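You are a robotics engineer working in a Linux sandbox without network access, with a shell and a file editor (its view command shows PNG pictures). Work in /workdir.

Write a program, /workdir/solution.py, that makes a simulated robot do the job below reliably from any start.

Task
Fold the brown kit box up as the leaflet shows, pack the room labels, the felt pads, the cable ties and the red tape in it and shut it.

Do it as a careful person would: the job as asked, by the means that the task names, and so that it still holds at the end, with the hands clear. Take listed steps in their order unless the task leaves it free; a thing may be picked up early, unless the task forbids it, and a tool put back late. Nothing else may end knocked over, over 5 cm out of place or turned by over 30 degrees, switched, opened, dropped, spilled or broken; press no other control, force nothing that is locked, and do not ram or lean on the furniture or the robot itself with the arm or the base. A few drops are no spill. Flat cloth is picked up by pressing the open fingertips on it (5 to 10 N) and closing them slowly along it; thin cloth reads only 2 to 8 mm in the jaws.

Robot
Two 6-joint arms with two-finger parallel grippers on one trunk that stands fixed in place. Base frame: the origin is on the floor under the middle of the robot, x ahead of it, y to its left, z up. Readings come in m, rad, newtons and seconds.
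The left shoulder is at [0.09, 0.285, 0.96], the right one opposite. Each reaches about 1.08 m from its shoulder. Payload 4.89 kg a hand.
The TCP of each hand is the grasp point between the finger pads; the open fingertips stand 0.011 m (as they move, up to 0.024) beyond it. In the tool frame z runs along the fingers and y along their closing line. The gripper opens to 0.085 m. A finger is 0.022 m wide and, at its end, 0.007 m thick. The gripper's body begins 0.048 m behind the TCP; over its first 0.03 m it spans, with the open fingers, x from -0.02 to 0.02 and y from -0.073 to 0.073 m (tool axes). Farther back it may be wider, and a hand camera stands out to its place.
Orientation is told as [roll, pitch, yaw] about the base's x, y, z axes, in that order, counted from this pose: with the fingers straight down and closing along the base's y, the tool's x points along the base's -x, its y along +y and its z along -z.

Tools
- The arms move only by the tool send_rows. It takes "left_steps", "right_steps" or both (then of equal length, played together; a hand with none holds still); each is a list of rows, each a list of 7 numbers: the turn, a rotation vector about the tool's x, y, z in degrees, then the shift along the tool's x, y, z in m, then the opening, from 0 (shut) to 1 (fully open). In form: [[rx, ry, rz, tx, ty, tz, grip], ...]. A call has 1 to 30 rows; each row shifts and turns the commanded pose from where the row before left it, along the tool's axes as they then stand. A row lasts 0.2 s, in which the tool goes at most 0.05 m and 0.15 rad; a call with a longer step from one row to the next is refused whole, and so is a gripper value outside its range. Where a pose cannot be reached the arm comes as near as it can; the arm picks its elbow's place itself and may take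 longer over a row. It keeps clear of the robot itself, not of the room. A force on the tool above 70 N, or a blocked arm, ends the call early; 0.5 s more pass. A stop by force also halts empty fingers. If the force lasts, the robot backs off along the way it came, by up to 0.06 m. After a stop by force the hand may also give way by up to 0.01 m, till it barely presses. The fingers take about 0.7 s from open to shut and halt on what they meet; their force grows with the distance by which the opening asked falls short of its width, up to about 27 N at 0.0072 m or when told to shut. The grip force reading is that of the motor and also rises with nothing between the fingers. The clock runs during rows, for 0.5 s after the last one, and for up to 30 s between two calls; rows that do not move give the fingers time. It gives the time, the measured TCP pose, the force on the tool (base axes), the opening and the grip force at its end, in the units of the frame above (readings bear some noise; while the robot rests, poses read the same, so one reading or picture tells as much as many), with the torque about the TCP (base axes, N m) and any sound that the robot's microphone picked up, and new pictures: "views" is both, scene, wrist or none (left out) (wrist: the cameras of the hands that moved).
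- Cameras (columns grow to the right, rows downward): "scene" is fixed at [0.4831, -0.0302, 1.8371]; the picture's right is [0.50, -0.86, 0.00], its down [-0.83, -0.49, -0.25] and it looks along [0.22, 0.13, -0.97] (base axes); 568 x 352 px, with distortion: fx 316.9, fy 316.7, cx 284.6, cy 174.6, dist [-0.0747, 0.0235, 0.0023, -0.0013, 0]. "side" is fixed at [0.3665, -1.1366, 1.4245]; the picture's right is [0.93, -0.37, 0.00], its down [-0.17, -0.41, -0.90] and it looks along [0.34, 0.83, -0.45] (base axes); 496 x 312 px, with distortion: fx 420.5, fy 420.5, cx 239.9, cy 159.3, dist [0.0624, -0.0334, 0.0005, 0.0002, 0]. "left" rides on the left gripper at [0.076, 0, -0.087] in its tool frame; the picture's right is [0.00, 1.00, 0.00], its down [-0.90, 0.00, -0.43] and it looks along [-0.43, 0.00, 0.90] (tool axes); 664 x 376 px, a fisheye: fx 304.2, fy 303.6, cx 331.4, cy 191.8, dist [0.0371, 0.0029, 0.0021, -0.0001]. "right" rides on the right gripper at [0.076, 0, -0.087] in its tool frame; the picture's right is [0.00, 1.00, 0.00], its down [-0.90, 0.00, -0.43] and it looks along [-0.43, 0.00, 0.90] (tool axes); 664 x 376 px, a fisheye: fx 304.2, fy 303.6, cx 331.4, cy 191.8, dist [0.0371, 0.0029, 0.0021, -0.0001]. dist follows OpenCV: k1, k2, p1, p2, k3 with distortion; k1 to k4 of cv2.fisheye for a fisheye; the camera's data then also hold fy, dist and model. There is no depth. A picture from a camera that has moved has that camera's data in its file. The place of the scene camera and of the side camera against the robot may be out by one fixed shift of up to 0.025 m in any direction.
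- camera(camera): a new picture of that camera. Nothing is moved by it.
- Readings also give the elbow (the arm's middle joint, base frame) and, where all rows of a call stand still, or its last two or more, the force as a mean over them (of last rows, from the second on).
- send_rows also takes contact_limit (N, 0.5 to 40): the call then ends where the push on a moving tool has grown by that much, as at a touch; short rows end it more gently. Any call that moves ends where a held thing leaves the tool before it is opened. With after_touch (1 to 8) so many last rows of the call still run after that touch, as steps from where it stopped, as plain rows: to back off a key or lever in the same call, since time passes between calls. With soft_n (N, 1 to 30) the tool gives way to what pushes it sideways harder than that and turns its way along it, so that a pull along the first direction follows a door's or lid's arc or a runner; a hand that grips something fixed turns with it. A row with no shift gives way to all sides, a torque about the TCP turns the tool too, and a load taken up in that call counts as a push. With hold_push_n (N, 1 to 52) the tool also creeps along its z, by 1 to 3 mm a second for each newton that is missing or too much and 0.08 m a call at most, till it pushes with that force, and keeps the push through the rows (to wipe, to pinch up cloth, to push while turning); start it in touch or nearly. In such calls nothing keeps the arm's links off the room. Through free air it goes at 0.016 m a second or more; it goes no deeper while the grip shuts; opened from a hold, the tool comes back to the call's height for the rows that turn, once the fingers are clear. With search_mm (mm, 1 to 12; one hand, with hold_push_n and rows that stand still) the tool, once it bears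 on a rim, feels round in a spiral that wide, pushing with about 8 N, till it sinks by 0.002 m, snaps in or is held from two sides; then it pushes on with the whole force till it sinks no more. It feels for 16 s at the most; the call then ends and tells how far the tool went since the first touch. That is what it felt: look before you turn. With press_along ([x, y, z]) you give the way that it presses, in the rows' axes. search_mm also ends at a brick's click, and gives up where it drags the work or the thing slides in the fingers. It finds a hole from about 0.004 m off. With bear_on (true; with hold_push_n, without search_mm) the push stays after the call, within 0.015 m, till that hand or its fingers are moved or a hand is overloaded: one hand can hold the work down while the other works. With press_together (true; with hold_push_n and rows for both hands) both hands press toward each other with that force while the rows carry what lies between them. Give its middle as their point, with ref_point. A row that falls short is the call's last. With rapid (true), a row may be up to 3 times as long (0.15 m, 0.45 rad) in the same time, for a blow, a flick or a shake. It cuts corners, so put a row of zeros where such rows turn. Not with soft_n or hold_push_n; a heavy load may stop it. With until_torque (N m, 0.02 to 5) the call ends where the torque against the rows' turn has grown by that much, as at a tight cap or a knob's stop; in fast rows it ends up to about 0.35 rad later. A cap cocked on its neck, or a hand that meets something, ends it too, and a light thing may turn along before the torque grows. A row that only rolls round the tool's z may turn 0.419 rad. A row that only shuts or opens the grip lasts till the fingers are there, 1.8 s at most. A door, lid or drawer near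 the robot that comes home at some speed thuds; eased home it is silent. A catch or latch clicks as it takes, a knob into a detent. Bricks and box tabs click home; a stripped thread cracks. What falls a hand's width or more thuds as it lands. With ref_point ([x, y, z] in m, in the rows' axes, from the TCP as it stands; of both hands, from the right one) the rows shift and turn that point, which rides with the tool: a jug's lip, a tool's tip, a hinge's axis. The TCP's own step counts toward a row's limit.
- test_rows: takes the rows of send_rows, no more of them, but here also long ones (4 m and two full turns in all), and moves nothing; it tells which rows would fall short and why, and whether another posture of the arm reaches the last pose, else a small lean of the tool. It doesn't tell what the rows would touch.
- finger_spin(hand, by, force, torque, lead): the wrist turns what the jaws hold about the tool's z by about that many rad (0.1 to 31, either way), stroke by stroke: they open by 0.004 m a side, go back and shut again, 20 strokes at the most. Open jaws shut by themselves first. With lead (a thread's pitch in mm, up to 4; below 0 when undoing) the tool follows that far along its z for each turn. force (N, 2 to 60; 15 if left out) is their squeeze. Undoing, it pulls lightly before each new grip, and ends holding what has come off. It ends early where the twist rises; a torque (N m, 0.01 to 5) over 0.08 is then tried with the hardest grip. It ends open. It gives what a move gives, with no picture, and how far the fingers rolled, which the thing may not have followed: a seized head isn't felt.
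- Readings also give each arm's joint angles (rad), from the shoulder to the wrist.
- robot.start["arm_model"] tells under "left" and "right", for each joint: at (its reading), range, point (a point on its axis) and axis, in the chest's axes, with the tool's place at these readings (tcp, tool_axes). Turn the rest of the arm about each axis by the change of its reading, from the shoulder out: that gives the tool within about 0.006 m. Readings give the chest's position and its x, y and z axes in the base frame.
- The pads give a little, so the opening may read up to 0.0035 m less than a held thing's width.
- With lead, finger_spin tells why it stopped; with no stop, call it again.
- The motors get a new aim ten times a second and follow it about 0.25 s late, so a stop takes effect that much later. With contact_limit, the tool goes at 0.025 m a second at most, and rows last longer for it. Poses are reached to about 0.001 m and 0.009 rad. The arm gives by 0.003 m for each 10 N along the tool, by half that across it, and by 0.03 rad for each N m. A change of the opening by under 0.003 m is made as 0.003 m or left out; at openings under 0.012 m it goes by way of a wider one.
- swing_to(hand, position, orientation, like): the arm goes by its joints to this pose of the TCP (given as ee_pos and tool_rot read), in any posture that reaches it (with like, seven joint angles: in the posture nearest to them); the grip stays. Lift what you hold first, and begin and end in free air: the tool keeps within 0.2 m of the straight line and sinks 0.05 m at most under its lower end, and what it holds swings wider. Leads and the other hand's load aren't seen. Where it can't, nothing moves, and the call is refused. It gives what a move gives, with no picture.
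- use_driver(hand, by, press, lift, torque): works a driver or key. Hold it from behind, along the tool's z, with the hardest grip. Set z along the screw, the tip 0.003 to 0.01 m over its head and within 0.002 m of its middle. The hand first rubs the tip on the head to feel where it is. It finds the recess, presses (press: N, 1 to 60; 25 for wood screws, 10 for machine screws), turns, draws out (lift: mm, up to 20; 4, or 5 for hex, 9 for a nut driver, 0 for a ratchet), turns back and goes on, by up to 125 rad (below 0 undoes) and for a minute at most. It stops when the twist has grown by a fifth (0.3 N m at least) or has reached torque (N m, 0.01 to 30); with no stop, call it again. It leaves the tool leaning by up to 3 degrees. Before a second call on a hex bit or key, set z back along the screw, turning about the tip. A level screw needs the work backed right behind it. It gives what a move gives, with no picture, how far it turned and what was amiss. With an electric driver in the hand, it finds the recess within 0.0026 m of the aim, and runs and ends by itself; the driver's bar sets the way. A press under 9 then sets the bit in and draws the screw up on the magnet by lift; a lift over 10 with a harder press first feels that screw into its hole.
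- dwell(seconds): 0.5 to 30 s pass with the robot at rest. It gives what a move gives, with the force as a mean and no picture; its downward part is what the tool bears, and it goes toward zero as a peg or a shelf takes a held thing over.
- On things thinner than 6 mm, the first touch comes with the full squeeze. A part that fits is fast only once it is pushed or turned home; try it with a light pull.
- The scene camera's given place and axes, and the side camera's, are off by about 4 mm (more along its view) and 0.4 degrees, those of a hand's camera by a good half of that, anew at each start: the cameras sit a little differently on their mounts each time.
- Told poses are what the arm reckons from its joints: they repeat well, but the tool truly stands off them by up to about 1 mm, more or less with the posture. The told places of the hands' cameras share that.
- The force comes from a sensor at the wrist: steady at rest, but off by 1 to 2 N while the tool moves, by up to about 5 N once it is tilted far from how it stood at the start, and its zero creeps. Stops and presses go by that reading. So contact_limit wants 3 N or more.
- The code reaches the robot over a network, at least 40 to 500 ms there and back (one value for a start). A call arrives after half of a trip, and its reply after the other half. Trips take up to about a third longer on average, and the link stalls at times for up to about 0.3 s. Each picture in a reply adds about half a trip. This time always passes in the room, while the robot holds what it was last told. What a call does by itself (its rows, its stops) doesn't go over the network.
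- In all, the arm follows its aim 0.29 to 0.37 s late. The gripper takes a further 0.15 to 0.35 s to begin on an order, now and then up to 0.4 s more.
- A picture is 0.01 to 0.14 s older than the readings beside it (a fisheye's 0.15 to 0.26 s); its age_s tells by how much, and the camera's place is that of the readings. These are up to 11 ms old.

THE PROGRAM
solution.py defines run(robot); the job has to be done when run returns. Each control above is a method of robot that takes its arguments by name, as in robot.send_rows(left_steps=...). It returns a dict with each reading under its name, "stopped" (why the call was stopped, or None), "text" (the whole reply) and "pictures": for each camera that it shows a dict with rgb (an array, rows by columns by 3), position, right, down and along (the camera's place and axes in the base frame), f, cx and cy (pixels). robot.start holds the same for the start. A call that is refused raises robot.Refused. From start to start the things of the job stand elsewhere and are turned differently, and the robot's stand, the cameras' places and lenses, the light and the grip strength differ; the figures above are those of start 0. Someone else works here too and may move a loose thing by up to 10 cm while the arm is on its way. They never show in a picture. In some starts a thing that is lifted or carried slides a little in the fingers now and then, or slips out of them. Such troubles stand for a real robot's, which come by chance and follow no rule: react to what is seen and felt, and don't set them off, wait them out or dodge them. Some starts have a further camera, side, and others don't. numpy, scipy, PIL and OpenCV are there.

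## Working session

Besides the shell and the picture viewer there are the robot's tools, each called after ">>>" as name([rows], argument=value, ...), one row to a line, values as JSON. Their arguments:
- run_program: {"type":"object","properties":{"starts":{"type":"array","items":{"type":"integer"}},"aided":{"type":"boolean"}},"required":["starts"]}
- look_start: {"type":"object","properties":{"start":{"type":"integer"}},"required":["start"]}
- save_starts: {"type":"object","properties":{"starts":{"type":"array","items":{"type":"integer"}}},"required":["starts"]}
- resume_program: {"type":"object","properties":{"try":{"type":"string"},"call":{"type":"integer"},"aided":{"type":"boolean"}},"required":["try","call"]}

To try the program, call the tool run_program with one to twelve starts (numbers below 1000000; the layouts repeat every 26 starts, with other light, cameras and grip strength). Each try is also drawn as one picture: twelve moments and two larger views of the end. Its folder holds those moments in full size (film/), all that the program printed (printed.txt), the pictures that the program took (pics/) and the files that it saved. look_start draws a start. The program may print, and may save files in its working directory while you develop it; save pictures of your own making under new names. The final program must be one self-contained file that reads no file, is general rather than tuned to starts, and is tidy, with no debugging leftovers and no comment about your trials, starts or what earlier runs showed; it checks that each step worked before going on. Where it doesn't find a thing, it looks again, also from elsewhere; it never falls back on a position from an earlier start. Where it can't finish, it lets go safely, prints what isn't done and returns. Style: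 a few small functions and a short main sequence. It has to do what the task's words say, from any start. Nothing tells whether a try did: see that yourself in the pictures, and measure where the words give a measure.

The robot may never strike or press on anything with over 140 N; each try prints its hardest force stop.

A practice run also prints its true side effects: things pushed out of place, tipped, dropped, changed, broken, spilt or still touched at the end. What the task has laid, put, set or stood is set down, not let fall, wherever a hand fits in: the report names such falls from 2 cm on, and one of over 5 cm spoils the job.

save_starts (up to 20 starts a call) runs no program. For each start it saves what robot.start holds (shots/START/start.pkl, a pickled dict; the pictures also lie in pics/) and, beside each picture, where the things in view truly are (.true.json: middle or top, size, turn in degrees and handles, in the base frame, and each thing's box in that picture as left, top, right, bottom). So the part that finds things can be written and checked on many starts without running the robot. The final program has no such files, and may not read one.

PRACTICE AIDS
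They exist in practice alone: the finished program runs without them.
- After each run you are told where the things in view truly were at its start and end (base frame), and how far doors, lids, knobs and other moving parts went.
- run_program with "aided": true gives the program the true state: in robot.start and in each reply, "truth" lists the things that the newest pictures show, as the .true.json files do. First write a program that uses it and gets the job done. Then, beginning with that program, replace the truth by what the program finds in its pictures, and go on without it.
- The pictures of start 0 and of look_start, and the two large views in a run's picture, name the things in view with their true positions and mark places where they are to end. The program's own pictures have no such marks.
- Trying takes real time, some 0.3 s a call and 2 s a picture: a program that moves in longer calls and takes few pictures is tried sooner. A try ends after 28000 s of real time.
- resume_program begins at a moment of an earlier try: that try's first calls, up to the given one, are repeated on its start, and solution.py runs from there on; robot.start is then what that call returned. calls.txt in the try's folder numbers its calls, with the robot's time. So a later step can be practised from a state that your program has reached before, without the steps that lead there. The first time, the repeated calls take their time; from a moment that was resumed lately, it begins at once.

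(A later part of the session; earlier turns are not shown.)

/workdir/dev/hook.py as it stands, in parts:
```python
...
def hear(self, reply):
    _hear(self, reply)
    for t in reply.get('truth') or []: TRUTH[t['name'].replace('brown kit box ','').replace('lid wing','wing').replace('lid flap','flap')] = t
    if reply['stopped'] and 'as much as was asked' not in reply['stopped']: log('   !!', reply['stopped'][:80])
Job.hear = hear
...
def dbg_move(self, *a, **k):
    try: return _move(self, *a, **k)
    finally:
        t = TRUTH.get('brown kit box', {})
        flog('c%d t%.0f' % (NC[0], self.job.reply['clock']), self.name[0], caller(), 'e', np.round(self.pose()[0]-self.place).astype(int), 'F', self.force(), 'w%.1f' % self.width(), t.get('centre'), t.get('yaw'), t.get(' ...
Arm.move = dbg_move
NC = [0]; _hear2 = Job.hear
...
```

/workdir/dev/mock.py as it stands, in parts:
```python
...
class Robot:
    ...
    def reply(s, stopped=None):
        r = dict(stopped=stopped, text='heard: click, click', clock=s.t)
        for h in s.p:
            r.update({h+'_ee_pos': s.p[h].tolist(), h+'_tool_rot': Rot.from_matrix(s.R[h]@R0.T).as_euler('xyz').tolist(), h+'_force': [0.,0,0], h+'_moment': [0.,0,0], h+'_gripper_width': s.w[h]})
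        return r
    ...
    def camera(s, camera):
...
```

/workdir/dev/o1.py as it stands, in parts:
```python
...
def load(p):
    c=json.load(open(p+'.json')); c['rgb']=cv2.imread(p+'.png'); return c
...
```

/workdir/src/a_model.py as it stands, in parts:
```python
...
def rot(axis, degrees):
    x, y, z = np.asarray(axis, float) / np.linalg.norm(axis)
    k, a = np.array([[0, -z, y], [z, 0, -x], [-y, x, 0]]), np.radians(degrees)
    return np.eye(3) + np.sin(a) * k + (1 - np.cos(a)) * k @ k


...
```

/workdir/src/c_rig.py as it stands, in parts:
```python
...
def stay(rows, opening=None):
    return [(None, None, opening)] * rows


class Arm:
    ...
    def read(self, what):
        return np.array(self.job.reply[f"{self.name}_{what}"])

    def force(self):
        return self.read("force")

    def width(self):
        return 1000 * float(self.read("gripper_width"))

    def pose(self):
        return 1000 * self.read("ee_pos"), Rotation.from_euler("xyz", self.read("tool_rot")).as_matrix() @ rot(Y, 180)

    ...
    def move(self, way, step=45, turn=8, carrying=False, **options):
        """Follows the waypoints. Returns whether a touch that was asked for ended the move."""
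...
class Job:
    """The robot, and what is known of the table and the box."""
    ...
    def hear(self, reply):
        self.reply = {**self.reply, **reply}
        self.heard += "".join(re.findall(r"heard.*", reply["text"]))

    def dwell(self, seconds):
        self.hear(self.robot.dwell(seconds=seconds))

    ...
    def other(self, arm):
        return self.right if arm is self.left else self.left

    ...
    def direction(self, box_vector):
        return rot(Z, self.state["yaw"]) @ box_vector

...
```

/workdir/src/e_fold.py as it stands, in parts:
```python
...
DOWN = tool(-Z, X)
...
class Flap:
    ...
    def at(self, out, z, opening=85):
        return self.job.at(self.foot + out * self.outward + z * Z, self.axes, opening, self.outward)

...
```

View /workdir/runs/042_start14/film.png

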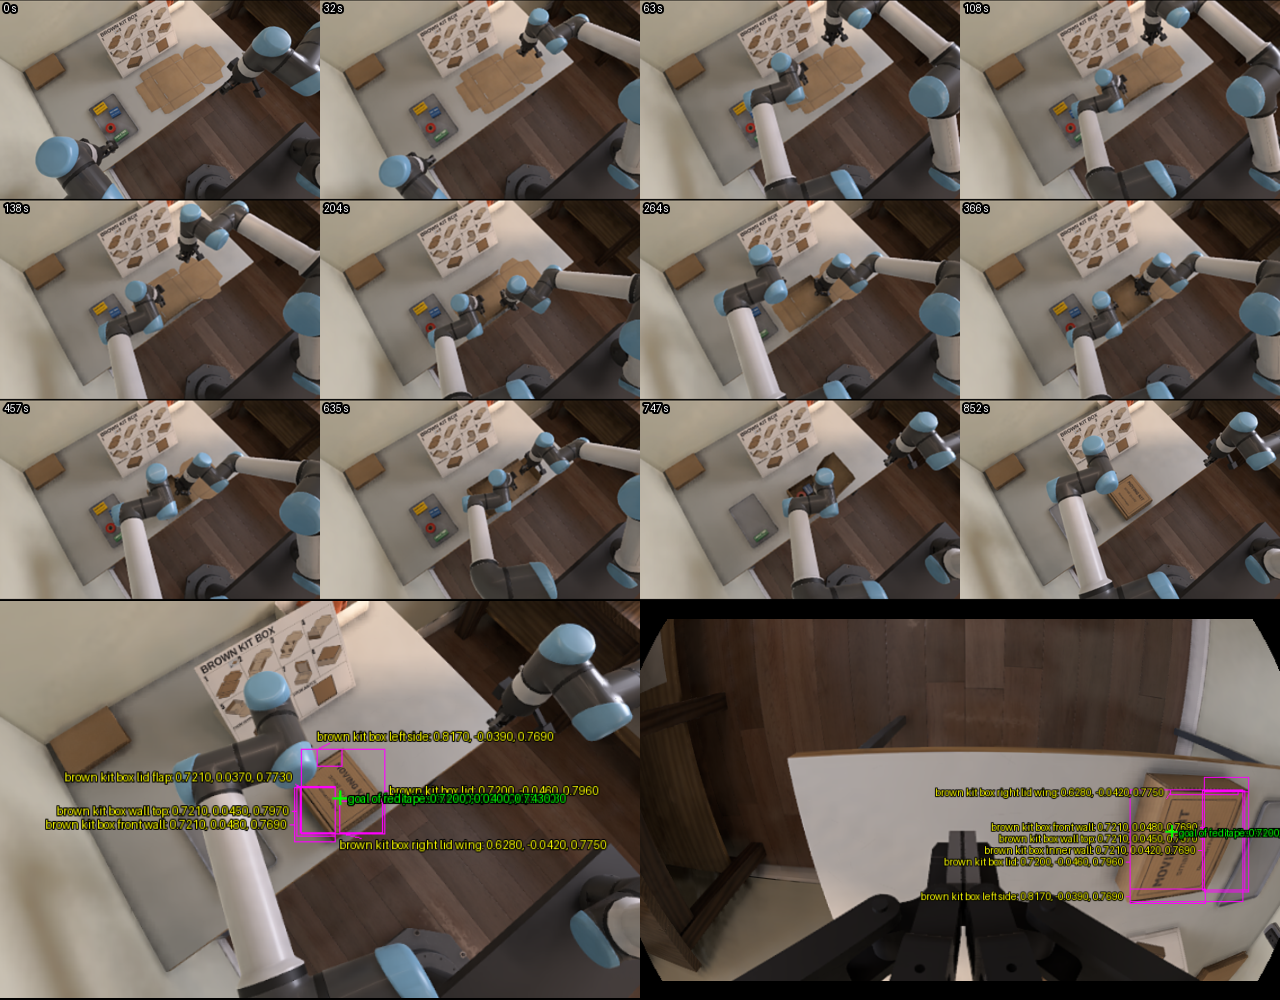

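```bash
cd /workdir && for d in runs/042_start0 runs/042_start14; do echo $d; awk '{c=substr($1,2)+0} c>=107 && c<=168' $d/moves.txt | grep -E "roll_front|raise_front|pinch|lift|swing" | sed -E 's/<[a-z_]+:[0-9]+//; s/ RBE=[0-9]+//; s/ LBE=[0-9]+//; s/ None//' | cut -c1-170 | head -42; done
```

```text
runs/042_start0
c108 t370 l lift:717 e [-1  0  0] F [ 0.3 -0.4  0.5] w85.2 [0.714, -0.038, 0.741] -180.0 0 RFE=87 LS=82 RS=84 LFE=84
c109 t373 l lift:719 e [1 5 2] F [-1.1 15.6  6. ] w85.5 [0.714, -0.038, 0.741] -180.0 0 RFE=87 LS=82 RS=84 LFE=84
c110 t374 l lift:720 e [1 4 0] F [ 0.2 12.   1. ] w85.5 [0.714, -0.038, 0.741] -180.0 0 RFE=87 LS=82 RS=84 LFE=84 WT=5 IW=4
c111 t377 l lift:722 e [1 3 4] F [-1.8  8.6  8.1] w85.5 [0.714, -0.039, 0.741] -180.0 0 RFE=87 LS=82 RS=84 LFE=84 WT=16 IW=46
c112 t379 l pinch:743 e [0 1 3] F [0.7 3.  4.4] w85.5 [0.714, -0.039, 0.741] -180.0 0 RFE=87 LS=82 RS=84 LFE=84 WT=15 IW=71
c113 t381 l pinch:744 e [0 0 0] F [-0.4 -0.5  0.1] w85.2 [0.714, -0.039, 0.741] -180.0 0 RFE=87 LS=82 RS=84 LFE=84 WT=3 IW=35
c114 t386 l pinch:747 e [0 0 0] F [ 1.6 -1.   1.1] w2.7 [0.714, -0.039, 0.741] -180.0 0 RFE=87 LS=82 RS=84 FW=5 LFE=84 WT=13 IW=71
c115 t390 l swing_wall:819 e [ 0  1 -2] F [ 2.2  2.9 -5.3] w2.7 [0.714, -0.038, 0.743] -180.0 1 RFE=89 LS=82 RS=84 FW=89 LFE=89 IW=15
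c116 t392 l swing_wall:819 e [ 0 -1 -2] F [ 0.7 -6.  -6.4] w2.7 [0.714, -0.038, 0.742] -180.0 1 RFE=87 LS=82 RS=84 FW=53 LFE=84 WT=4 IW=40
c117 t397 l raise_front_wall:834 e [-1  0  1] F [ 0.9 -0.4  0.1] w50.4 [0.714, -0.038, 0.741] -180.0 0 RFE=87 LS=82 RS=84 FW=44 LFE=84 WT=4 IW=37
c118 t399 l look:555 e [-1  0  0] F [ 0.  -0.6 -0.1] w0.0 [0.714, -0.038, 0.741] -180.0 0 RFE=87 LS=82 RS=84 FW=44 LFE=84 WT=4 IW=37
c120 t404 l roll_front_wall:851 e [0 0 0] F [-0.7  0.1  0.1] w45.3 [0.714, -0.038, 0.741] -180.0 0 RFE=87 LS=82 RS=84 FW=44 LFE=84 WT=4 IW=37
c121 t407 l roll_front_wall:854 e [0 0 0] F [-1.   0.  -0.4] w45.3 [0.714, -0.038, 0.741] -180.0 0 RFE=87 LS=82 RS=84 FW=54 LFE=84 WT=5 IW=40
c122 t409 l roll_front_wall:854 e [1 0 0] F [-0.5  1.  -0.2] w44.7 [0.714, -0.038, 0.741] -180.0 0 RFE=87 LS=82 RS=84 FW=71 LFE=86 WT=6 IW=44
c123 t412 l roll_front_wall:854 e [1 0 1] F [-0.1  1.2  0.3] w45.3 [0.714, -0.038, 0.741] -180.0 0 RFE=89 LS=82 RS=84 FW=86 LFE=89 WT=8 IW=50
c124 t414 l roll_front_wall:854 e [1 0 2] F [-1.5  1.7  2.8] w46.5 [0.714, -0.038, 0.741] -180.0 0 RFE=97 LS=82 RS=83 FW=91 LFE=95 WT=14 IW=66
c125 t416 l roll_front_wall:854 e [1 0 2] F [-0.3  0.9  4.1] w44.7 [0.714, -0.038, 0.741] -180.0 0 RFE=97 LS=82 RS=83 FW=91 LFE=95 WT=16 IW=79
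c126 t418 l roll_front_wall:854 e [2 0 3] F [-0.5  0.9  6. ] w39.9 [0.714, -0.038, 0.741] -180.0 0 RFE=92 LS=83 RS=83 FW=91 LFE=92 WT=14 IW=107
c127 t420 l roll_front_wall:854 e [2 0 5] F [-0.8  1.8 10.9] w35.7 [0.714, -0.038, 0.741] -180.0 0 RFE=91 LS=84 RS=84 FW=90 LFE=91 WT=17 IW=115
c129 t425 l roll_front_wall:854 e [1 0 5] F [ 2.8 -1.   9.8] w27.3 [0.715, -0.038, 0.741] -180.0 0 RFE=90 LS=85 RS=85 FW=90 LFE=90 WT=24 IW=118
c130 t426 l roll_front_wall:854 e [ 1 -2  4] F [ 2.1 -4.2  8.6] w23.1 [0.715, -0.038, 0.741] -180.0 0 RFE=90 LS=86 RS=86 FW=90 LFE=90 WT=28 IW=123
c131 t429 l roll_front_wall:854 e [1 0 2] F [ 0.8 -0.6  5.4] w14.7 [0.715, -0.036, 0.741] -180.0 0 RFE=90 LS=87 RS=87 FW=90 LFE=90 WT=45 IW=123
c132 t432 l roll_front_wall:854 e [1 2 1] F [0.6 3.  3.7] w9.3 [0.715, -0.037, 0.741] -180.0 0 RFE=90 LS=88 RS=88 FW=90 LFE=90 WT=58 IW=122
c133 t433 l roll_front_wall:855 e [1 1 1] F [0.8 2.9 3.4] w9.3 [0.715, -0.037, 0.741] -180.0 0 RFE=90 LS=88 RS=88 FW=90 LFE=90 WT=58 IW=121
c134 t438 l roll_front_wall:857 e [0 1 3] F [0.4 2.8 9.8] w15.3 [0.718, -0.036, 0.741] 179.0 0 RFE=90 LS=88 RS=88 FW=90 LFE=90 WT=51 IW=120
c135 t441 l roll_front_wall:858 e [0 2 3] F [-1.5  5.1  9.9] w12.3 [0.718, -0.036, 0.741] 179.0 0 RFE=90 LS=88 RS=88 FW=90 LFE=90 WT=55 IW=121
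c136 t443 l roll_front_wall:860 e [0 2 9] F [ 0.3  6.9 20. ] w12.0 [0.718, -0.036, 0.741] 179.0 0 RFE=90 LS=88 RS=88 FW=90 LFE=90 WT=56 IW=121
c137 t444 l roll_front_wall:860 e [ 0  2 11] F [ 0.2  7.  25.8] w11.7 [0.718, -0.036, 0.741] 179.0 0 RFE=90 LS=88 RS=88 FW=90 LFE=90 WT=57 IW=120
c138 t446 l roll_front_wall:860 e [ 0  2 13] F [ 0.3  7.2 30.3] w11.1 [0.718, -0.036, 0.741] 179.0 0 RFE=90 LS=88 RS=88 FW=90 LFE=90 WT=58 IW=119
c139 t448 l roll_front_wall:860 e [ 0  2 15] F [-1.3  6.4 34.8] w11.1 [0.718, -0.036, 0.741] 179.0 0 RFE=90 LS=88 RS=88 FW=90 LFE=90 WT=60 IW=118
c140 t450 l roll_front_wall:860 e [ 0  2 17] F [-1.5  6.4 38.5] w11.1 [0.718, -0.037, 0.741] 179.0 0 RFE=90 LS=88 RS=88 FW=90 LFE=90 WT=63 IW=114
c141 t452 l roll_front_wall:860 e [ 0  2 19] F [-1.2  6.7 42.6] w11.7 [0.718, -0.037, 0.741] 179.0 0 RFE=90 LS=88 RS=88 FW=90 LFE=90 WT=67 IW=110
c142 t454 l roll_front_wall:860 e [ 0  2 21] F [-1.1  7.5 45.4] w11.7 [0.718, -0.037, 0.741] 179.0 0 RFE=90 LS=88 RS=88 FW=90 LFE=90 WT=69 IW=108
c143 t456 l roll_front_wall:860 e [ 0  1 23] F [-1.4  8.  51.7] w11.7 [0.718, -0.037, 0.741] 179.0 0 RFE=90 LS=88 RS=88 FW=90 LFE=90 WT=69 IW=108
c145 t469 l roll_front_wall:864 e [0 0 0] F [ 0.3 -0.4  0.3] w30.0 [0.718, -0.036, 0.741] 179.0 0 RFE=87 LS=86 RS=88 FW=52 LFE=85 WT=40 IW=73
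c146 t472 l look:555 e [0 0 0] F [ 0.  -0.4 -0.1] w0.0 [0.718, -0.036, 0.741] 179.0 0 RFE=87 LS=86 RS=88 FW=52 LFE=85 WT=40 IW=73
c159 t500 l roll_front_wall:851 e [0 0 0] F [-0.6 -0.2 -0.2] w44.7 [0.718, -0.036, 0.741] 179.0 0 RFE=87 LS=86 RS=88 FW=52 LFE=85 WT=40 IW=73
c160 t503 l roll_front_wall:854 e [0 0 0] F [-0.3 -0.1 -0.4] w44.7 [0.719, -0.036, 0.741] 179.0 0 RFE=87 LS=86 RS=88 FW=52 LFE=85 WT=40 IW=73
c161 t505 l roll_front_wall:854 e [0 0 0] F [-0.6 -0.1 -0.3] w44.7 [0.719, -0.036, 0.741] 179.0 0 RFE=87 LS=86 RS=88 FW=52 LFE=85 WT=40 IW=73
c162 t508 l roll_front_wall:854 e [0 0 0] F [-0.8  0.3 -0.5] w44.7 [0.719, -0.036, 0.741] 179.0 0 RFE=87 LS=86 RS=88 FW=52 LFE=85 WT=40 IW=73
c163 t510 l roll_front_wall:854 e [0 0 2] F [-0.6  1.5  3.7] w48.9 [0.719, -0.036, 0.741] 179.0 0 RFE=89 LS=87 RS=88 FW=82 LFE=89 WT=46 IW=67
c164 t512 l roll_front_wall:854 e [0 1 2] F [0.1 1.8 4.4] w49.2 [0.719, -0.036, 0.741] 179.0 0 RFE=89 LS=87 RS=88 FW=85 LFE=89 WT=46 IW=67
runs/042_start14
c109 t336 l lift:717 e [0 1 0] F [-0.6  0.5 -0.2] w85.1 [0.714, -0.039, 0.741] 180.0 0 RS=83 RFE=86 LS=82 LFE=84
c110 t338 l lift:719 e [0 2 3] F [-0.7  7.1  6.6] w85.8 [0.714, -0.042, 0.741] 180.0 0 RS=83 RFE=86 LS=82 LFE=84
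c111 t339 l lift:720 e [0 0 0] F [-0.8  1.8 -1.7] w85.1 [0.714, -0.044, 0.741] 180.0 0 RS=83 RFE=86 LS=82 FW=3 LFE=84
c125 t364 l lift:717 e [ 1 -1  0] F [-0.2  0.5  0. ] w85.1 [0.714, -0.043, 0.741] 180.0 0 RS=83 RFE=86 LS=82 LFE=84
c126 t366 l lift:719 e [0 4 3] F [0.2 9.8 6.5] w85.8 [0.714, -0.043, 0.741] -180.0 0 RS=83 RFE=86 LS=82 LFE=84
c127 t368 l lift:720 e [0 3 0] F [-0.5  7.4 -0.3] w85.8 [0.714, -0.043, 0.741] -180.0 0 RS=83 RFE=86 LS=82 FW=4 WT=3 IW=2 LFE=84
c128 t370 l lift:722 e [0 3 2] F [-0.2  6.2  2.4] w85.8 [0.714, -0.044, 0.741] -180.0 0 RS=83 RFE=86 LS=82 WT=23 IW=37 LFE=84
c129 t372 l pinch:743 e [0 2 0] F [-0.8  2.9  0.4] w85.1 [0.714, -0.044, 0.741] -180.0 0 RS=83 RFE=86 LS=82 FW=7 WT=22 IW=53 LFE=84
c130 t374 l pinch:744 e [0 0 0] F [-0.3  0.1 -0.7] w85.1 [0.714, -0.044, 0.741] -180.0 0 RS=83 RFE=86 LS=82 WT=9 IW=25 LFE=84
c131 t378 l pinch:747 e [ 0 -2  1] F [ 0.5 -5.   0.1] w2.8 [0.714, -0.044, 0.741] -180.0 0 RS=83 RFE=86 LS=82 FW=5 WT=22 IW=61 LFE=84
c132 t382 l swing_wall:819 e [ 0  2 -2] F [-0.5  3.8 -7.1] w3.2 [0.714, -0.043, 0.743] -180.0 1 RS=83 RFE=89 LS=82 FW=87 WT=5 IW=12 LFE=89
c133 t384 l swing_wall:819 e [ 0 -1 -2] F [ 1.6 -6.1 -7.6] w3.2 [0.714, -0.043, 0.743] -180.0 1 RS=83 RFE=86 LS=82 FW=51 WT=10 IW=36 LFE=84
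c134 t388 l raise_front_wall:834 e [0 1 0] F [-0.9 -0.4 -0.5] w49.7 [0.714, -0.043, 0.741] -180.0 0 RS=83 RFE=86 LS=82 FW=42 WT=10 IW=30 LFE=84
c135 t390 l look:555 e [0 1 0] F [-0.2 -0.2 -0.9] w0.0 [0.714, -0.043, 0.741] -180.0 0 RS=83 RFE=86 LS=82 FW=42 WT=10 IW=30 LFE=84
c137 t394 l roll_front_wall:851 e [ 1 -1  1] F [ 0.5 -0.3 -0.7] w45.1 [0.714, -0.043, 0.741] -180.0 0 RS=83 RFE=86 LS=82 FW=42 WT=10 IW=30 LFE=84
c138 t397 l roll_front_wall:854 e [ 0  0 -1] F [ 0.1  0.  -1.2] w45.1 [0.714, -0.043, 0.741] -180.0 0 RS=83 RFE=86 LS=82 FW=54 WT=10 IW=32 LFE=84
c139 t399 l roll_front_wall:854 e [0 0 0] F [-0.2  0.8 -0.1] w45.1 [0.714, -0.043, 0.741] -180.0 0 RS=83 RFE=86 LS=82 FW=71 WT=12 IW=36 LFE=86
c140 t400 l roll_front_wall:854 e [0 0 0] F [1.6 0.2 0.9] w45.1 [0.714, -0.043, 0.741] -180.0 0 RS=83 RFE=89 LS=82 FW=86 WT=14 IW=41 LFE=89
c141 t402 l roll_front_wall:854 e [0 1 1] F [1.8 1.6 3.3] w46.5 [0.714, -0.043, 0.741] -180.0 0 RS=83 RFE=101 LS=82 FW=92 WT=22 IW=56 LFE=99
c142 t404 l roll_front_wall:854 e [0 0 3] F [-0.2  0.9  4.2] w44.8 [0.714, -0.043, 0.741] -180.0 0 RS=83 RFE=101 LS=82 FW=92 WT=26 IW=68 LFE=100
c143 t406 l roll_front_wall:854 e [0 0 3] F [-0.5  0.5  6.4] w39.9 [0.714, -0.043, 0.741] -180.0 0 RS=83 RFE=91 LS=83 FW=90 WT=25 IW=100 LFE=91
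c144 t408 l roll_front_wall:854 e [0 0 7] F [-0.6  0.7 13.5] w35.3 [0.714, -0.043, 0.741] -180.0 0 RS=84 RFE=91 LS=84 FW=90 WT=25 IW=108 LFE=91
c145 t410 l roll_front_wall:854 e [ 1 -1  9] F [-2.6  1.3 18.8] w29.0 [0.714, -0.043, 0.741] -180.0 0 RS=85 RFE=90 LS=85 FW=90 WT=33 IW=113 LFE=90
c146 t413 l roll_front_wall:854 e [ 0 -2  3] F [ 2.2 -2.2  6.4] w19.9 [0.714, -0.043, 0.741] -180.0 0 RS=86 RFE=90 LS=86 FW=90 WT=39 IW=120 LFE=90
c148 t416 l roll_front_wall:854 e [ 0 -1  2] F [ 0.1 -3.7  2.3] w11.5 [0.714, -0.043, 0.741] -180.0 0 RS=87 RFE=90 LS=87 FW=90 WT=53 IW=122 LFE=90
c149 t417 l roll_front_wall:854 e [ 1 -1  1] F [ 0.4 -1.   3.1] w9.1 [0.714, -0.043, 0.741] -180.0 0 RS=88 RFE=90 LS=88 FW=90 WT=58 IW=122 LFE=90
c150 t418 l roll_front_wall:855 e [ 1 -1  1] F [ 0.7 -1.5  3.6] w9.1 [0.714, -0.043, 0.741] -180.0 0 RS=88 RFE=90 LS=88 FW=90 WT=58 IW=121 LFE=90
c151 t423 l roll_front_wall:857 e [0 0 4] F [-0.5 -1.2  8.6] w14.7 [0.719, -0.04, 0.741] 178.0 0 RS=88 RFE=90 LS=88 FW=90 WT=53 IW=119 LFE=90
c152 t425 l roll_front_wall:858 e [0 2 4] F [-1.5  2.6  9.1] w10.5 [0.719, -0.041, 0.741] 178.0 0 RS=88 RFE=90 LS=88 FW=90 WT=57 IW=121 LFE=90
c154 t428 l roll_front_wall:860 e [0 1 8] F [-1.4  3.8 19.5] w10.1 [0.719, -0.042, 0.742] 178.0 0 RS=88 RFE=90 LS=88 FW=90 WT=65 IW=115 LFE=90
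c155 t430 l roll_front_wall:860 e [ 0  1 11] F [-2.8  5.  25.6] w10.1 [0.719, -0.042, 0.741] 178.0 0 RS=88 RFE=90 LS=88 FW=90 WT=65 IW=115 LFE=90
c156 t431 l roll_front_wall:860 e [ 0  0 13] F [-3.2  4.9 29.1] w10.5 [0.719, -0.042, 0.741] 178.0 0 RS=88 RFE=90 LS=88 FW=90 WT=68 IW=112 LFE=90
c157 t433 l roll_front_wall:860 e [ 0  0 14] F [-3.1  5.5 32.9] w10.5 [0.719, -0.042, 0.742] 178.0 0 RS=89 RFE=90 LS=89 FW=90 WT=77 IW=103 LFE=90
c161 t440 l roll_front_wall:860 e [ 2 -1 15] F [ 1.7 -0.7 39.5] w10.1 [0.72, -0.044, 0.742] 178.0 0 RS=89 RFE=90 LS=89 FW=90 WT=89 IW=92 LFE=90
c162 t441 l roll_front_wall:860 e [ 1 -1 17] F [ 1.5 -0.1 43.8] w10.1 [0.72, -0.044, 0.742] 178.0 0 RS=89 RFE=90 LS=89 FW=90 WT=90 IW=91 LFE=90
c163 t443 l roll_front_wall:860 e [ 1 -1 20] F [ 1.7  0.1 47.6] w10.5 [0.72, -0.044, 0.742] 178.0 0 RS=89 RFE=90 LS=89 FW=90 WT=90 IW=90 LFE=90
c164 t444 l roll_front_wall:860 e [ 1 -1 22] F [ 2.   0.1 51.8] w10.5 [0.72, -0.044, 0.742] 178.0 0 RS=89 RFE=90 LS=89 FW=90 WT=91 IW=90 LFE=90
c166 t457 l roll_front_wall:864 e [-1  0  0] F [-0.4  0.1 -0.7] w30.1 [0.72, -0.041, 0.741] 179.0 0 RS=89 RFE=90 LS=89 FW=90 WT=90 IW=90 LFE=90
c167 t460 l look:555 e [-2 -1  1] F [-0.4  0.4 -0.9] w0.0 [0.72, -0.041, 0.741] 179.0 0 RS=89 RFE=90 LS=89 FW=90 WT=90 IW=90 LFE=90
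```

```bash
cd /workdir && cat > dev/mv <<'E'
#!/bin/bash
# dev/mv RUNDIR FROM TO [fields regex to keep]
cd /workdir; awk -v a=$2 -v b=$3 '{c=substr($1,2)+0} c>=a && c<=b' runs/$1/moves.txt | python3 -c "
import sys,re
keep=re.compile(r'^(${4:-.*})=')
for l in sys.stdin:
    l=re.sub(r'<\w+:\d+','',l.rstrip()); l=re.sub(r'\[0\.(\d+), (-?)0\.(\d+), 0\.(\d+)\]',r'\1,\2\3,\4',l).replace(' None','')
    l=re.sub(r'\[ *','[',re.sub(r' +',' ',l))
    print(' '.join(w for w in l.split() if '=' not in w or keep.match(w)))
"
E
chmod +x dev/mv; dev/mv 042_start0 163 171 'FW|WT|IW|RFE|LFE'; sed -n 133,137p runs/042_start0/calls.txt | cut -c1-250; ls runs/042_start0 | head -80 | tr '\n' ' '
```

```text
c163 t510 l roll_front_wall:854 e [0 0 2] F [-0.6 1.5 3.7] w48.9 719,-036,741 179.0 0 RFE=89 FW=82 LFE=89 WT=46 IW=67
c164 t512 l roll_front_wall:854 e [0 1 2] F [0.1 1.8 4.4] w49.2 719,-036,741 179.0 0 RFE=89 FW=85 LFE=89 WT=46 IW=67
c165 t514 l roll_front_wall:854 e [0 0 3] F [1. 1.3 5.6] w42.3 719,-036,741 179.0 0 RFE=90 FW=90 LFE=91 WT=51 IW=72
c166 t516 l roll_front_wall:854 e [0 -2 3] F [0.8 -2.1 5.8] w36.9 719,-036,741 179.0 0 RFE=89 FW=86 LFE=89 WT=52 IW=81
c167 t519 l roll_front_wall:854 e [0 -2 4] F [-0.7 -4.2 7.9] w32.7 719,-036,741 179.0 0 RFE=89 FW=88 LFE=89 WT=52 IW=95
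c168 t520 l roll_front_wall:854 e [0 -6 7] F [1.2 -13.1 13.3] w32.7 719,-036,741 179.0 0 RFE=89 FW=87 LFE=89 WT=52 IW=95
c169 t522 l roll_front_wall:854 e [0 -9 8] F [1.1 -21.4 14.7] w32.7 719,-036,741 179.0 0 RFE=89 FW=87 LFE=89 WT=53 IW=94
c170 t529 l roll_front_wall:854 e [0 -8 8] F [0. -18.1 14.7] w32.7 718,-035,741 179.0 0 RFE=89 FW=87 LFE=89 WT=53 IW=94
c171 t530 l roll_front_wall:855 e [0 -8 8] F [-0.1 -17.7 14.7] w32.7 718,-035,741 179.0 0 RFE=89 FW=87 LFE=89 WT=53 IW=94
133 433.2 s send_rows
134 438.3 s send_rows
135 440.7 s send_rows
136 442.6 s send_rows
137 444.5 s send_rows
calls.txt film film.png job019.pkl job038.pkl job064.pkl job072.pkl job080.pkl job099.pkl job107.pkl job119.pkl job147.pkl job171.pkl job197.pkl job225.pkl log.txt moves.txt pics printed.txt solution.py v001.pkl v002.pkl v003.pkl v004.pkl v005.pkl v006.pkl v007.pkl v008.pkl v009.pkl v010.pkl v011.pkl v012.pkl v013.pkl v014.pkl v015.pkl v016.pkl v017.pkl v018.pkl v019.pkl v020.pkl v021.pkl v022.pkl v023.pkl v024.pkl v025.pkl v026.pkl v027.pkl 
```

```bash
cd /workdir && cat > dev/res.py <<'E'

# ---- resume harness
def restore(robot, run_dir, call, at=None):
    import glob
    lay = int(run_dir.split('start')[1].split('_')[0]) % 26
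    if 'arm_model' not in robot.start:
        robot.start['arm_model'] = pickle.load(open(f'/workdir/shots/{lay}/start.pkl','rb'))['arm_model']
    job = Job(robot); job.hear(robot.start)
    d = pickle.load(open(f'/workdir/runs/{run_dir}/job{call:03d}.pkl','rb'))
    for k, v in d.items():
        if k != 'arms': setattr(job, k, v)
    for a in (job.left, job.right):
        p, ax, o, pr = d['arms'][a.name]
        if pr is not None or at is None: a.place, a.axes, a.opening, a.pressing = p, ax, o, pr
    NC[0] = at or call
    return job
def snap(job, *cams):
    for c in cams:
        try: job.hear(job.robot.camera(camera=c))
        except job.robot.Refused: pass
E
cat > dev/r1.py <<'E'
def run(robot):
    job = restore(robot, '042_start0', 147, 170)
    snap(job, 'left', 'right', 'side')
    print(robot.start['text'][:900])
E
dev/mk dev/res.py dev/r1.py
```

```text
(no output)
```

>>> resume_program(try="042_start0", call=170, aided=true)

```text
start 0: the program ran to its end; ended at 531 s after 3 calls; force stops 0; side effects: sundries box is still touched; sundries box inner is still touched; picture: runs/043_start0/film.png
truly, at the start (base frame, m): brown kit box middle [0.773, -0.065, 0.741], turned 152.0 degrees; room labels middle [0.895, 0.31, 0.753], turned -87.0 degrees; brown kit box inside top [0.772, -0.066, 0.743], turned 152.0 degrees; felt pads middle [0.828, 0.255, 0.754], turned -95.0 degrees; cable ties middle [0.7, 0.295, 0.753], turned -88.0 degrees; red tape middle [0.767, 0.32, 0.753], turned -90.0 degrees; brown kit box right back ear middle [0.61, -0.105, 0.741], turned to 0.0 degrees (shut 90.0, open 0.0); brown kit box right lid wing middle [0.565, -0.21, 0.741], turned to 0.0 degrees (shut 90.0, open 0.0); goods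 tray middle [0.8, 0.285, 0.746], turned -90.0 degrees
truly, at the end (base frame, m): brown kit box middle [0.718, -0.035, 0.741], turned 179.0 degrees; room labels middle [0.895, 0.31, 0.753], turned -87.0 degrees; brown kit box inside top [0.718, -0.036, 0.743], turned 179.0 degrees; felt pads middle [0.828, 0.255, 0.754], turned -95.0 degrees; cable ties middle [0.7, 0.295, 0.753], turned -88.0 degrees; red tape middle [0.767, 0.32, 0.753], turned -90.0 degrees; brown kit box wall top middle [0.72, 0.052, 0.799], turned to 53.2 degrees (shut 90.0, open 0.0); brown kit box inner wall middle [0.72, 0.034, 0.779], turned to 94.5 degrees (shut 90.0, open 0.0); brown kit box front wall middle [0.72, 0.053, 0.769], turned to 86.9 degrees (shut 90.0, open 0.0); brown kit box back wall middle [0.716, -0.149, 0.742], turned to 0.2 degrees (shut 90.0, open 0.0); brown kit box right front ear middle [0.653, 0.05, 0.769], turned to 89.3 degrees (shut 90.0, open 0.0); brown kit box right back ear middle [0.649, -0.119, 0.769], turned to 85.6 degrees (shut 90.0, open 0.0); brown kit box left back ear middle [0.784, -0.12, 0.769], turned to 88.5 degrees (shut 90.0, open 0.0); brown kit box right side middle [0.622, -0.033, 0.769], turned to 89.0 degrees (shut 90.0, open 0.0); brown kit box left side middle [0.815, -0.037, 0.769], turned to 89.0 degrees (shut 90.0, open 0.0); brown kit box lid middle [0.714, -0.258, 0.742], turned to -0.2 degrees (shut 90.0, open 0.0)
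truly, parts that move: brown kit box right back ear turns from 90 (shut) to 0 (open) degrees: 0 at the start, -27.6 to 146.7 on the way, 85.6 at the end; brown kit box right lid wing turns from 90 (shut) to 0 (open) degrees: 0 at the start, 0 to 0 on the way, 0 at the end; brown kit box right front ear turns from 90 (shut) to 0 (open) degrees: -0 at the start, -27.7 to 146.4 on the way, 89.3 at the end; brown kit box lid flap turns from 90 (shut) to 0 (open) degrees: 0 at the start, 0 to 0 on the way, 0 at the end; brown kit box lid turns from 90 (shut) to 0 (open) degrees: -0 at the start, -0.5 to 0.1 on the way, -0.2 at the end; brown kit box left lid wing turns from 90 (shut) to 0 (open) degrees: 0 at the start, 0 to 0.1 on the way, 0.1 at the end; brown kit box back wall turns from 90 (shut) to 0 (open) degrees: -0 at the start, -0.2 to 1.3 on the way, 0.2 at the end; brown kit box left back ear turns from 90 (shut) to 0 (open) degrees: 0 at the start, -23 to 149.1 on the way, 88.5 at the end
clock: 528.7
left_ee_pos: [0.7191, 0.0384, 0.7958]
left_tool_rot: [-0.009, -0.007, -0.016]
left_force: [0.0, -18.1, 14.7]
left_mean force: [0.05, -18.43, 14.7]
left_moment: [0.06, 0.06, -0.04]
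left_gripper_width: 0.0327
left_finger_force: 8.9
left_joint angles: [0.346, 0.838, 0.0, 1.293, 2.138, 1.564, 0.33]
left_elbow: [0.355, 0.307, 1.244]
right_ee_pos: [0.7165, -0.0895, 0.7687]
right_tool_rot: [-0.014, -0.412, 1.557]
right_force: [0.7, 3.8, 37.0]
right_mean force: [0.65, 3.7, 36.82]
right_moment: [-0.13, -0.07, 0.02]
right_gripper_width: 0.0
right_finger_force: 16.7
right_joint angles: [0.15, 0.794, 0.0, 1.56, 2.442, 1.168, -1.386]
right_elbow: [0.3591, -0.3679, 1.2579]
left joints allow a turn about the tool's z of: [3.316, -2.618]
chest position: [-0.0011, -0.0002, 0.9602]
chest axes: [[1.0, 0.0, 0.0012], [0.0, 1.0, 0.0003], [-0.0012, -0.0003, 1.0]]
```

```bash
cd /workdir && ls runs/043_start0/pics | tail; python3 - <<'E'
import cv2,glob,numpy as np
f=sorted(glob.glob('runs/043_start0/pics/*.png'))
l=[cv2.imread(x) for x in f if 'left' in x][-1]; r=[cv2.imread(x) for x in f if 'right' in x][-1]
cv2.imwrite('view/a.png',np.hstack([l,r]))
E
```

```text
214_left.json
214_left.png
215_right.json
215_right.png
216_side.json
216_side.png
```

View /workdir/view/a.png

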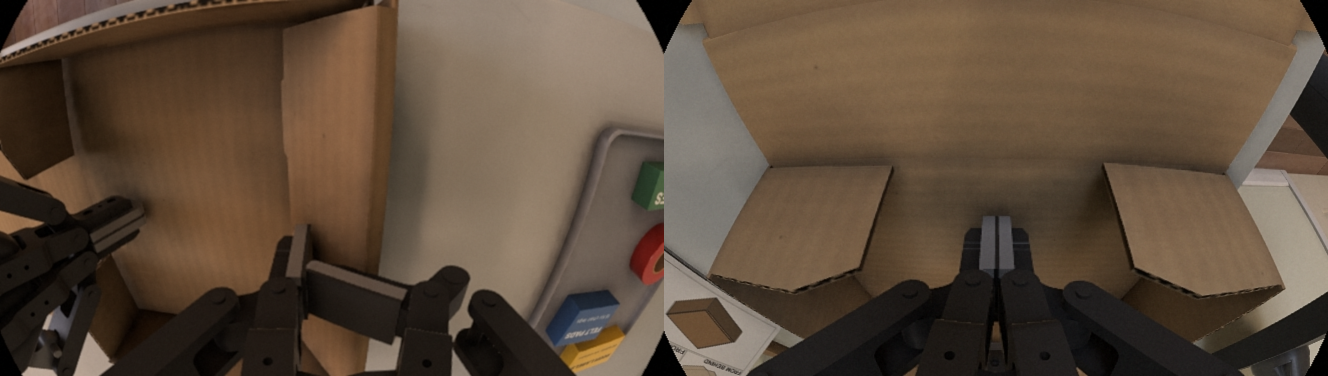

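```bash
cd /workdir && python3 - <<'E'
p='dev/hook.py'; s=open(p).read()
s=s.replace("""'w%.1f' % self.width(), t.get('centre')""","""'w%.1f' % self.width(), 'g%.0f' % self.read('finger_force'), ('H%.0f' % self.job.other(self).force()[2]) if self.job.other(self).pressing is not None else '', 'K%d' % self.job.heard.count('click'), t.get('centre')""")
s=s.replace("""reply['stopped'][:80])""","""'c%d' % NC[0], reply['stopped'][:60])""")
open(p,'w').write(s)
E
cat > dev/r1.py <<'E'
def run(robot):
    job = restore(robot, '042_start0', 119, 133)
    arm = job.left
    arm.opening = 0
    arm.place, arm.axes, _ = job.at((0, -83, 23.5), DOWN, 0, Y)
    def press(z, opening, lean=46):
        return job.at((-10, -83, z), rot(Y, lean) @ DOWN, opening)
    def follow():
        d = job.direction(Y); s = d * (d @ (arm.pose()[0] - arm.place))
        job.state['x'] += s[0]; job.state['y'] += s[1]
    follow()
    arm.move(stay(5, 14) + [press(27, 14, 20), press(30, 14), press(16, 14)] + stay(2))
    arm.move([press(16, 9.3)] + stay(4))
    for z in np.arange(10, -20, -2.5):
        follow()
        arm.move([press(z, 9.3)] + stay(3))
        if arm.force()[2] > 33 and job.heard.count('click') < 2:
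            arm.move(stay(4, 0))
            arm.move(stay(5, 9.3))
        if arm.force()[2] > 50:
            break
    job.dwell(8)
    arm.move([press(30, 9.3), press(30, 30)] + stay(4) + [press(30, 30, 0), press(130, 30, 0)])
E
dev/mk dev/res.py dev/r1.py
```

```text
(no output)
```

>>> resume_program(try="042_start0", call=133, aided=true)

```text
start 0: the program ran to its end; ended at 476 s after 15 calls; force stops 0; side effects: sundries box is still touched; picture: runs/044_start0/film.png
truly, at the start (base frame, m): brown kit box middle [0.773, -0.065, 0.741], turned 152.0 degrees; room labels middle [0.895, 0.31, 0.753], turned -87.0 degrees; brown kit box inside top [0.772, -0.066, 0.743], turned 152.0 degrees; felt pads middle [0.828, 0.255, 0.754], turned -95.0 degrees; cable ties middle [0.7, 0.295, 0.753], turned -88.0 degrees; red tape middle [0.767, 0.32, 0.753], turned -90.0 degrees; brown kit box right back ear middle [0.61, -0.105, 0.741], turned to 0.0 degrees (shut 90.0, open 0.0); brown kit box right lid wing middle [0.565, -0.21, 0.741], turned to 0.0 degrees (shut 90.0, open 0.0); goods tray middle [0.8, 0.285, 0.746], turned -90.0 degrees
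truly, at the end (base frame, m): brown kit box middle [0.718, -0.033, 0.741], turned 179.0 degrees; room labels middle [0.895, 0.31, 0.753], turned -87.0 degrees; brown kit box inside top [0.718, -0.035, 0.743], turned 179.0 degrees; felt pads middle [0.828, 0.255, 0.754], turned -95.0 degrees; cable ties middle [0.7, 0.295, 0.753], turned -88.0 degrees; red tape middle [0.767, 0.32, 0.753], turned -90.0 degrees; brown kit box back wall middle [0.716, -0.147, 0.741], turned to 0.0 degrees (shut 90.0, open 0.0); brown kit box right back ear middle [0.649, -0.117, 0.769], turned to 85.7 degrees (shut 90.0, open 0.0); brown kit box left back ear middle [0.784, -0.119, 0.769], turned to 88.6 degrees (shut 90.0, open 0.0); brown kit box wall top middle [0.72, 0.05, 0.797], turned to 89.4 degrees (shut 90.0, open 0.0); brown kit box right side middle [0.622, -0.031, 0.769], turned to 89.4 degrees (shut 90.0, open 0.0); brown kit box left side middle [0.815, -0.035, 0.769], turned to 89.4 degrees (shut 90.0, open 0.0); brown kit box inner wall middle [0.72, 0.047, 0.769], turned to 89.8 degrees (shut 90.0, open 0.0); brown kit box front wall middle [0.72, 0.054, 0.769], turned to 89.5 degrees (shut 90.0, open 0.0); brown kit box left front ear middle [0.788, 0.049, 0.769], turned to 89.6 degrees (shut 90.0, open 0.0); brown kit box right front ear middle [0.653, 0.052, 0.769], turned to 89.6 degrees (shut 90.0, open 0.0)
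truly, parts that move: brown kit box right back ear turns from 90 (shut) to 0 (open) degrees: 0 at the start, -27.6 to 146.7 on the way, 85.7 at the end; brown kit box right lid wing turns from 90 (shut) to 0 (open) degrees: 0 at the start, 0 to 0 on the way, 0 at the end; brown kit box right front ear turns from 90 (shut) to 0 (open) degrees: -0 at the start, -27.7 to 146.4 on the way, 89.6 at the end; brown kit box lid flap turns from 90 (shut) to 0 (open) degrees: 0 at the start, 0 to 0 on the way, 0 at the end; brown kit box lid turns from 90 (shut) to 0 (open) degrees: -0 at the start, -0.5 to 0.1 on the way, -0.5 at the end; brown kit box left lid wing turns from 90 (shut) to 0 (open) degrees: 0 at the start, 0 to 0.1 on the way, 0.1 at the end; brown kit box back wall turns from 90 (shut) to 0 (open) degrees: -0 at the start, -0.2 to 1.3 on the way, 0 at the end; brown kit box left back ear turns from 90 (shut) to 0 (open) degrees: 0 at the start, -23 to 149.1 on the way, 88.6 at the end
```

```bash
cd /workdir && dev/mv 044_start0 0 999 'FW|WT|IW'; cat runs/044_start0/log.txt
```

```text
c134 t438 l run:1199<<module>:74 e [0 0 4] F [1.9 1.6 9.3] w15.3 g2 H6 K0 718,-034,741 179.0 0 WT=51 IW=121 FW=90
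c135 t440 l run:1200<<module>:74 e [0 2 3] F [2.1 4. 9. ] w12.0 g8 H6 K0 718,-034,741 179.0 0 WT=55 IW=121 FW=90
c136 t442 l run:1203<<module>:74 e [0 0 8] F [0.9 0.4 20.3] w11.7 g7 H6 K0 718,-034,741 179.0 0 WT=57 IW=120 FW=90
c137 t444 l run:1203<<module>:74 e [0 0 10] F [1. 0.1 25.2] w11.1 g6 H5 K0 718,-034,741 179.0 0 WT=58 IW=120 FW=90
c138 t446 l run:1203<<module>:74 e [0 0 13] F [1.2 0.1 29.7] w10.8 g6 H5 K0 718,-034,741 179.0 0 WT=59 IW=119 FW=90
c139 t448 l run:1203<<module>:74 e [0 0 15] F [1.7 0.3 32.3] w10.8 g6 H5 K0 718,-034,741 178.0 0 WT=62 IW=116 FW=90
c140 t450 l run:1203<<module>:74 e [0 0 17] F [-0.6 -0.2 36.4] w10.8 g6 H5 K0 718,-034,741 178.0 0 WT=66 IW=112 FW=90
c141 t452 l run:1205<<module>:74 e [0 0 16] F [-0.7 3.6 39.2] w10.5 g27 H5 K0 718,-034,741 178.0 0 WT=69 IW=111 FW=90
c142 t455 l run:1206<<module>:74 e [0 1 17] F [1.5 -0.5 4.1] w9.9 g2 H5 K0 718,-034,741 179.0 0 WT=64 IW=115 FW=90
c143 t457 l run:1203<<module>:74 e [0 0 17] F [-1.3 1.2 39.7] w9.9 g4 H4 K2 718,-034,741 179.0 0 WT=86 IW=94 FW=90
c144 t458 l run:1203<<module>:74 e [-1 0 19] F [-0.3 1. 44.2] w9.9 g4 H4 K2 718,-034,741 179.0 0 WT=88 IW=93 FW=90
c145 t460 l run:1203<<module>:74 e [0 0 21] F [-0.4 1.2 48.2] w9.9 g3 H4 K2 718,-034,741 179.0 0 WT=90 IW=91 FW=90
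c146 t462 l run:1203<<module>:74 e [0 0 24] F [0.1 1.1 52.7] w9.9 g3 H3 K2 718,-034,741 179.0 0 WT=90 IW=90 FW=90
c148 t476 l run:1210<<module>:74 e [0 0 -1] F [-0.1 -0.1 0.2] w30.0 g0 H4 K2 718,-033,741 179.0 0 WT=89 IW=90 FW=90cat: runs/044_start0/log.txt: No such file or directory
```

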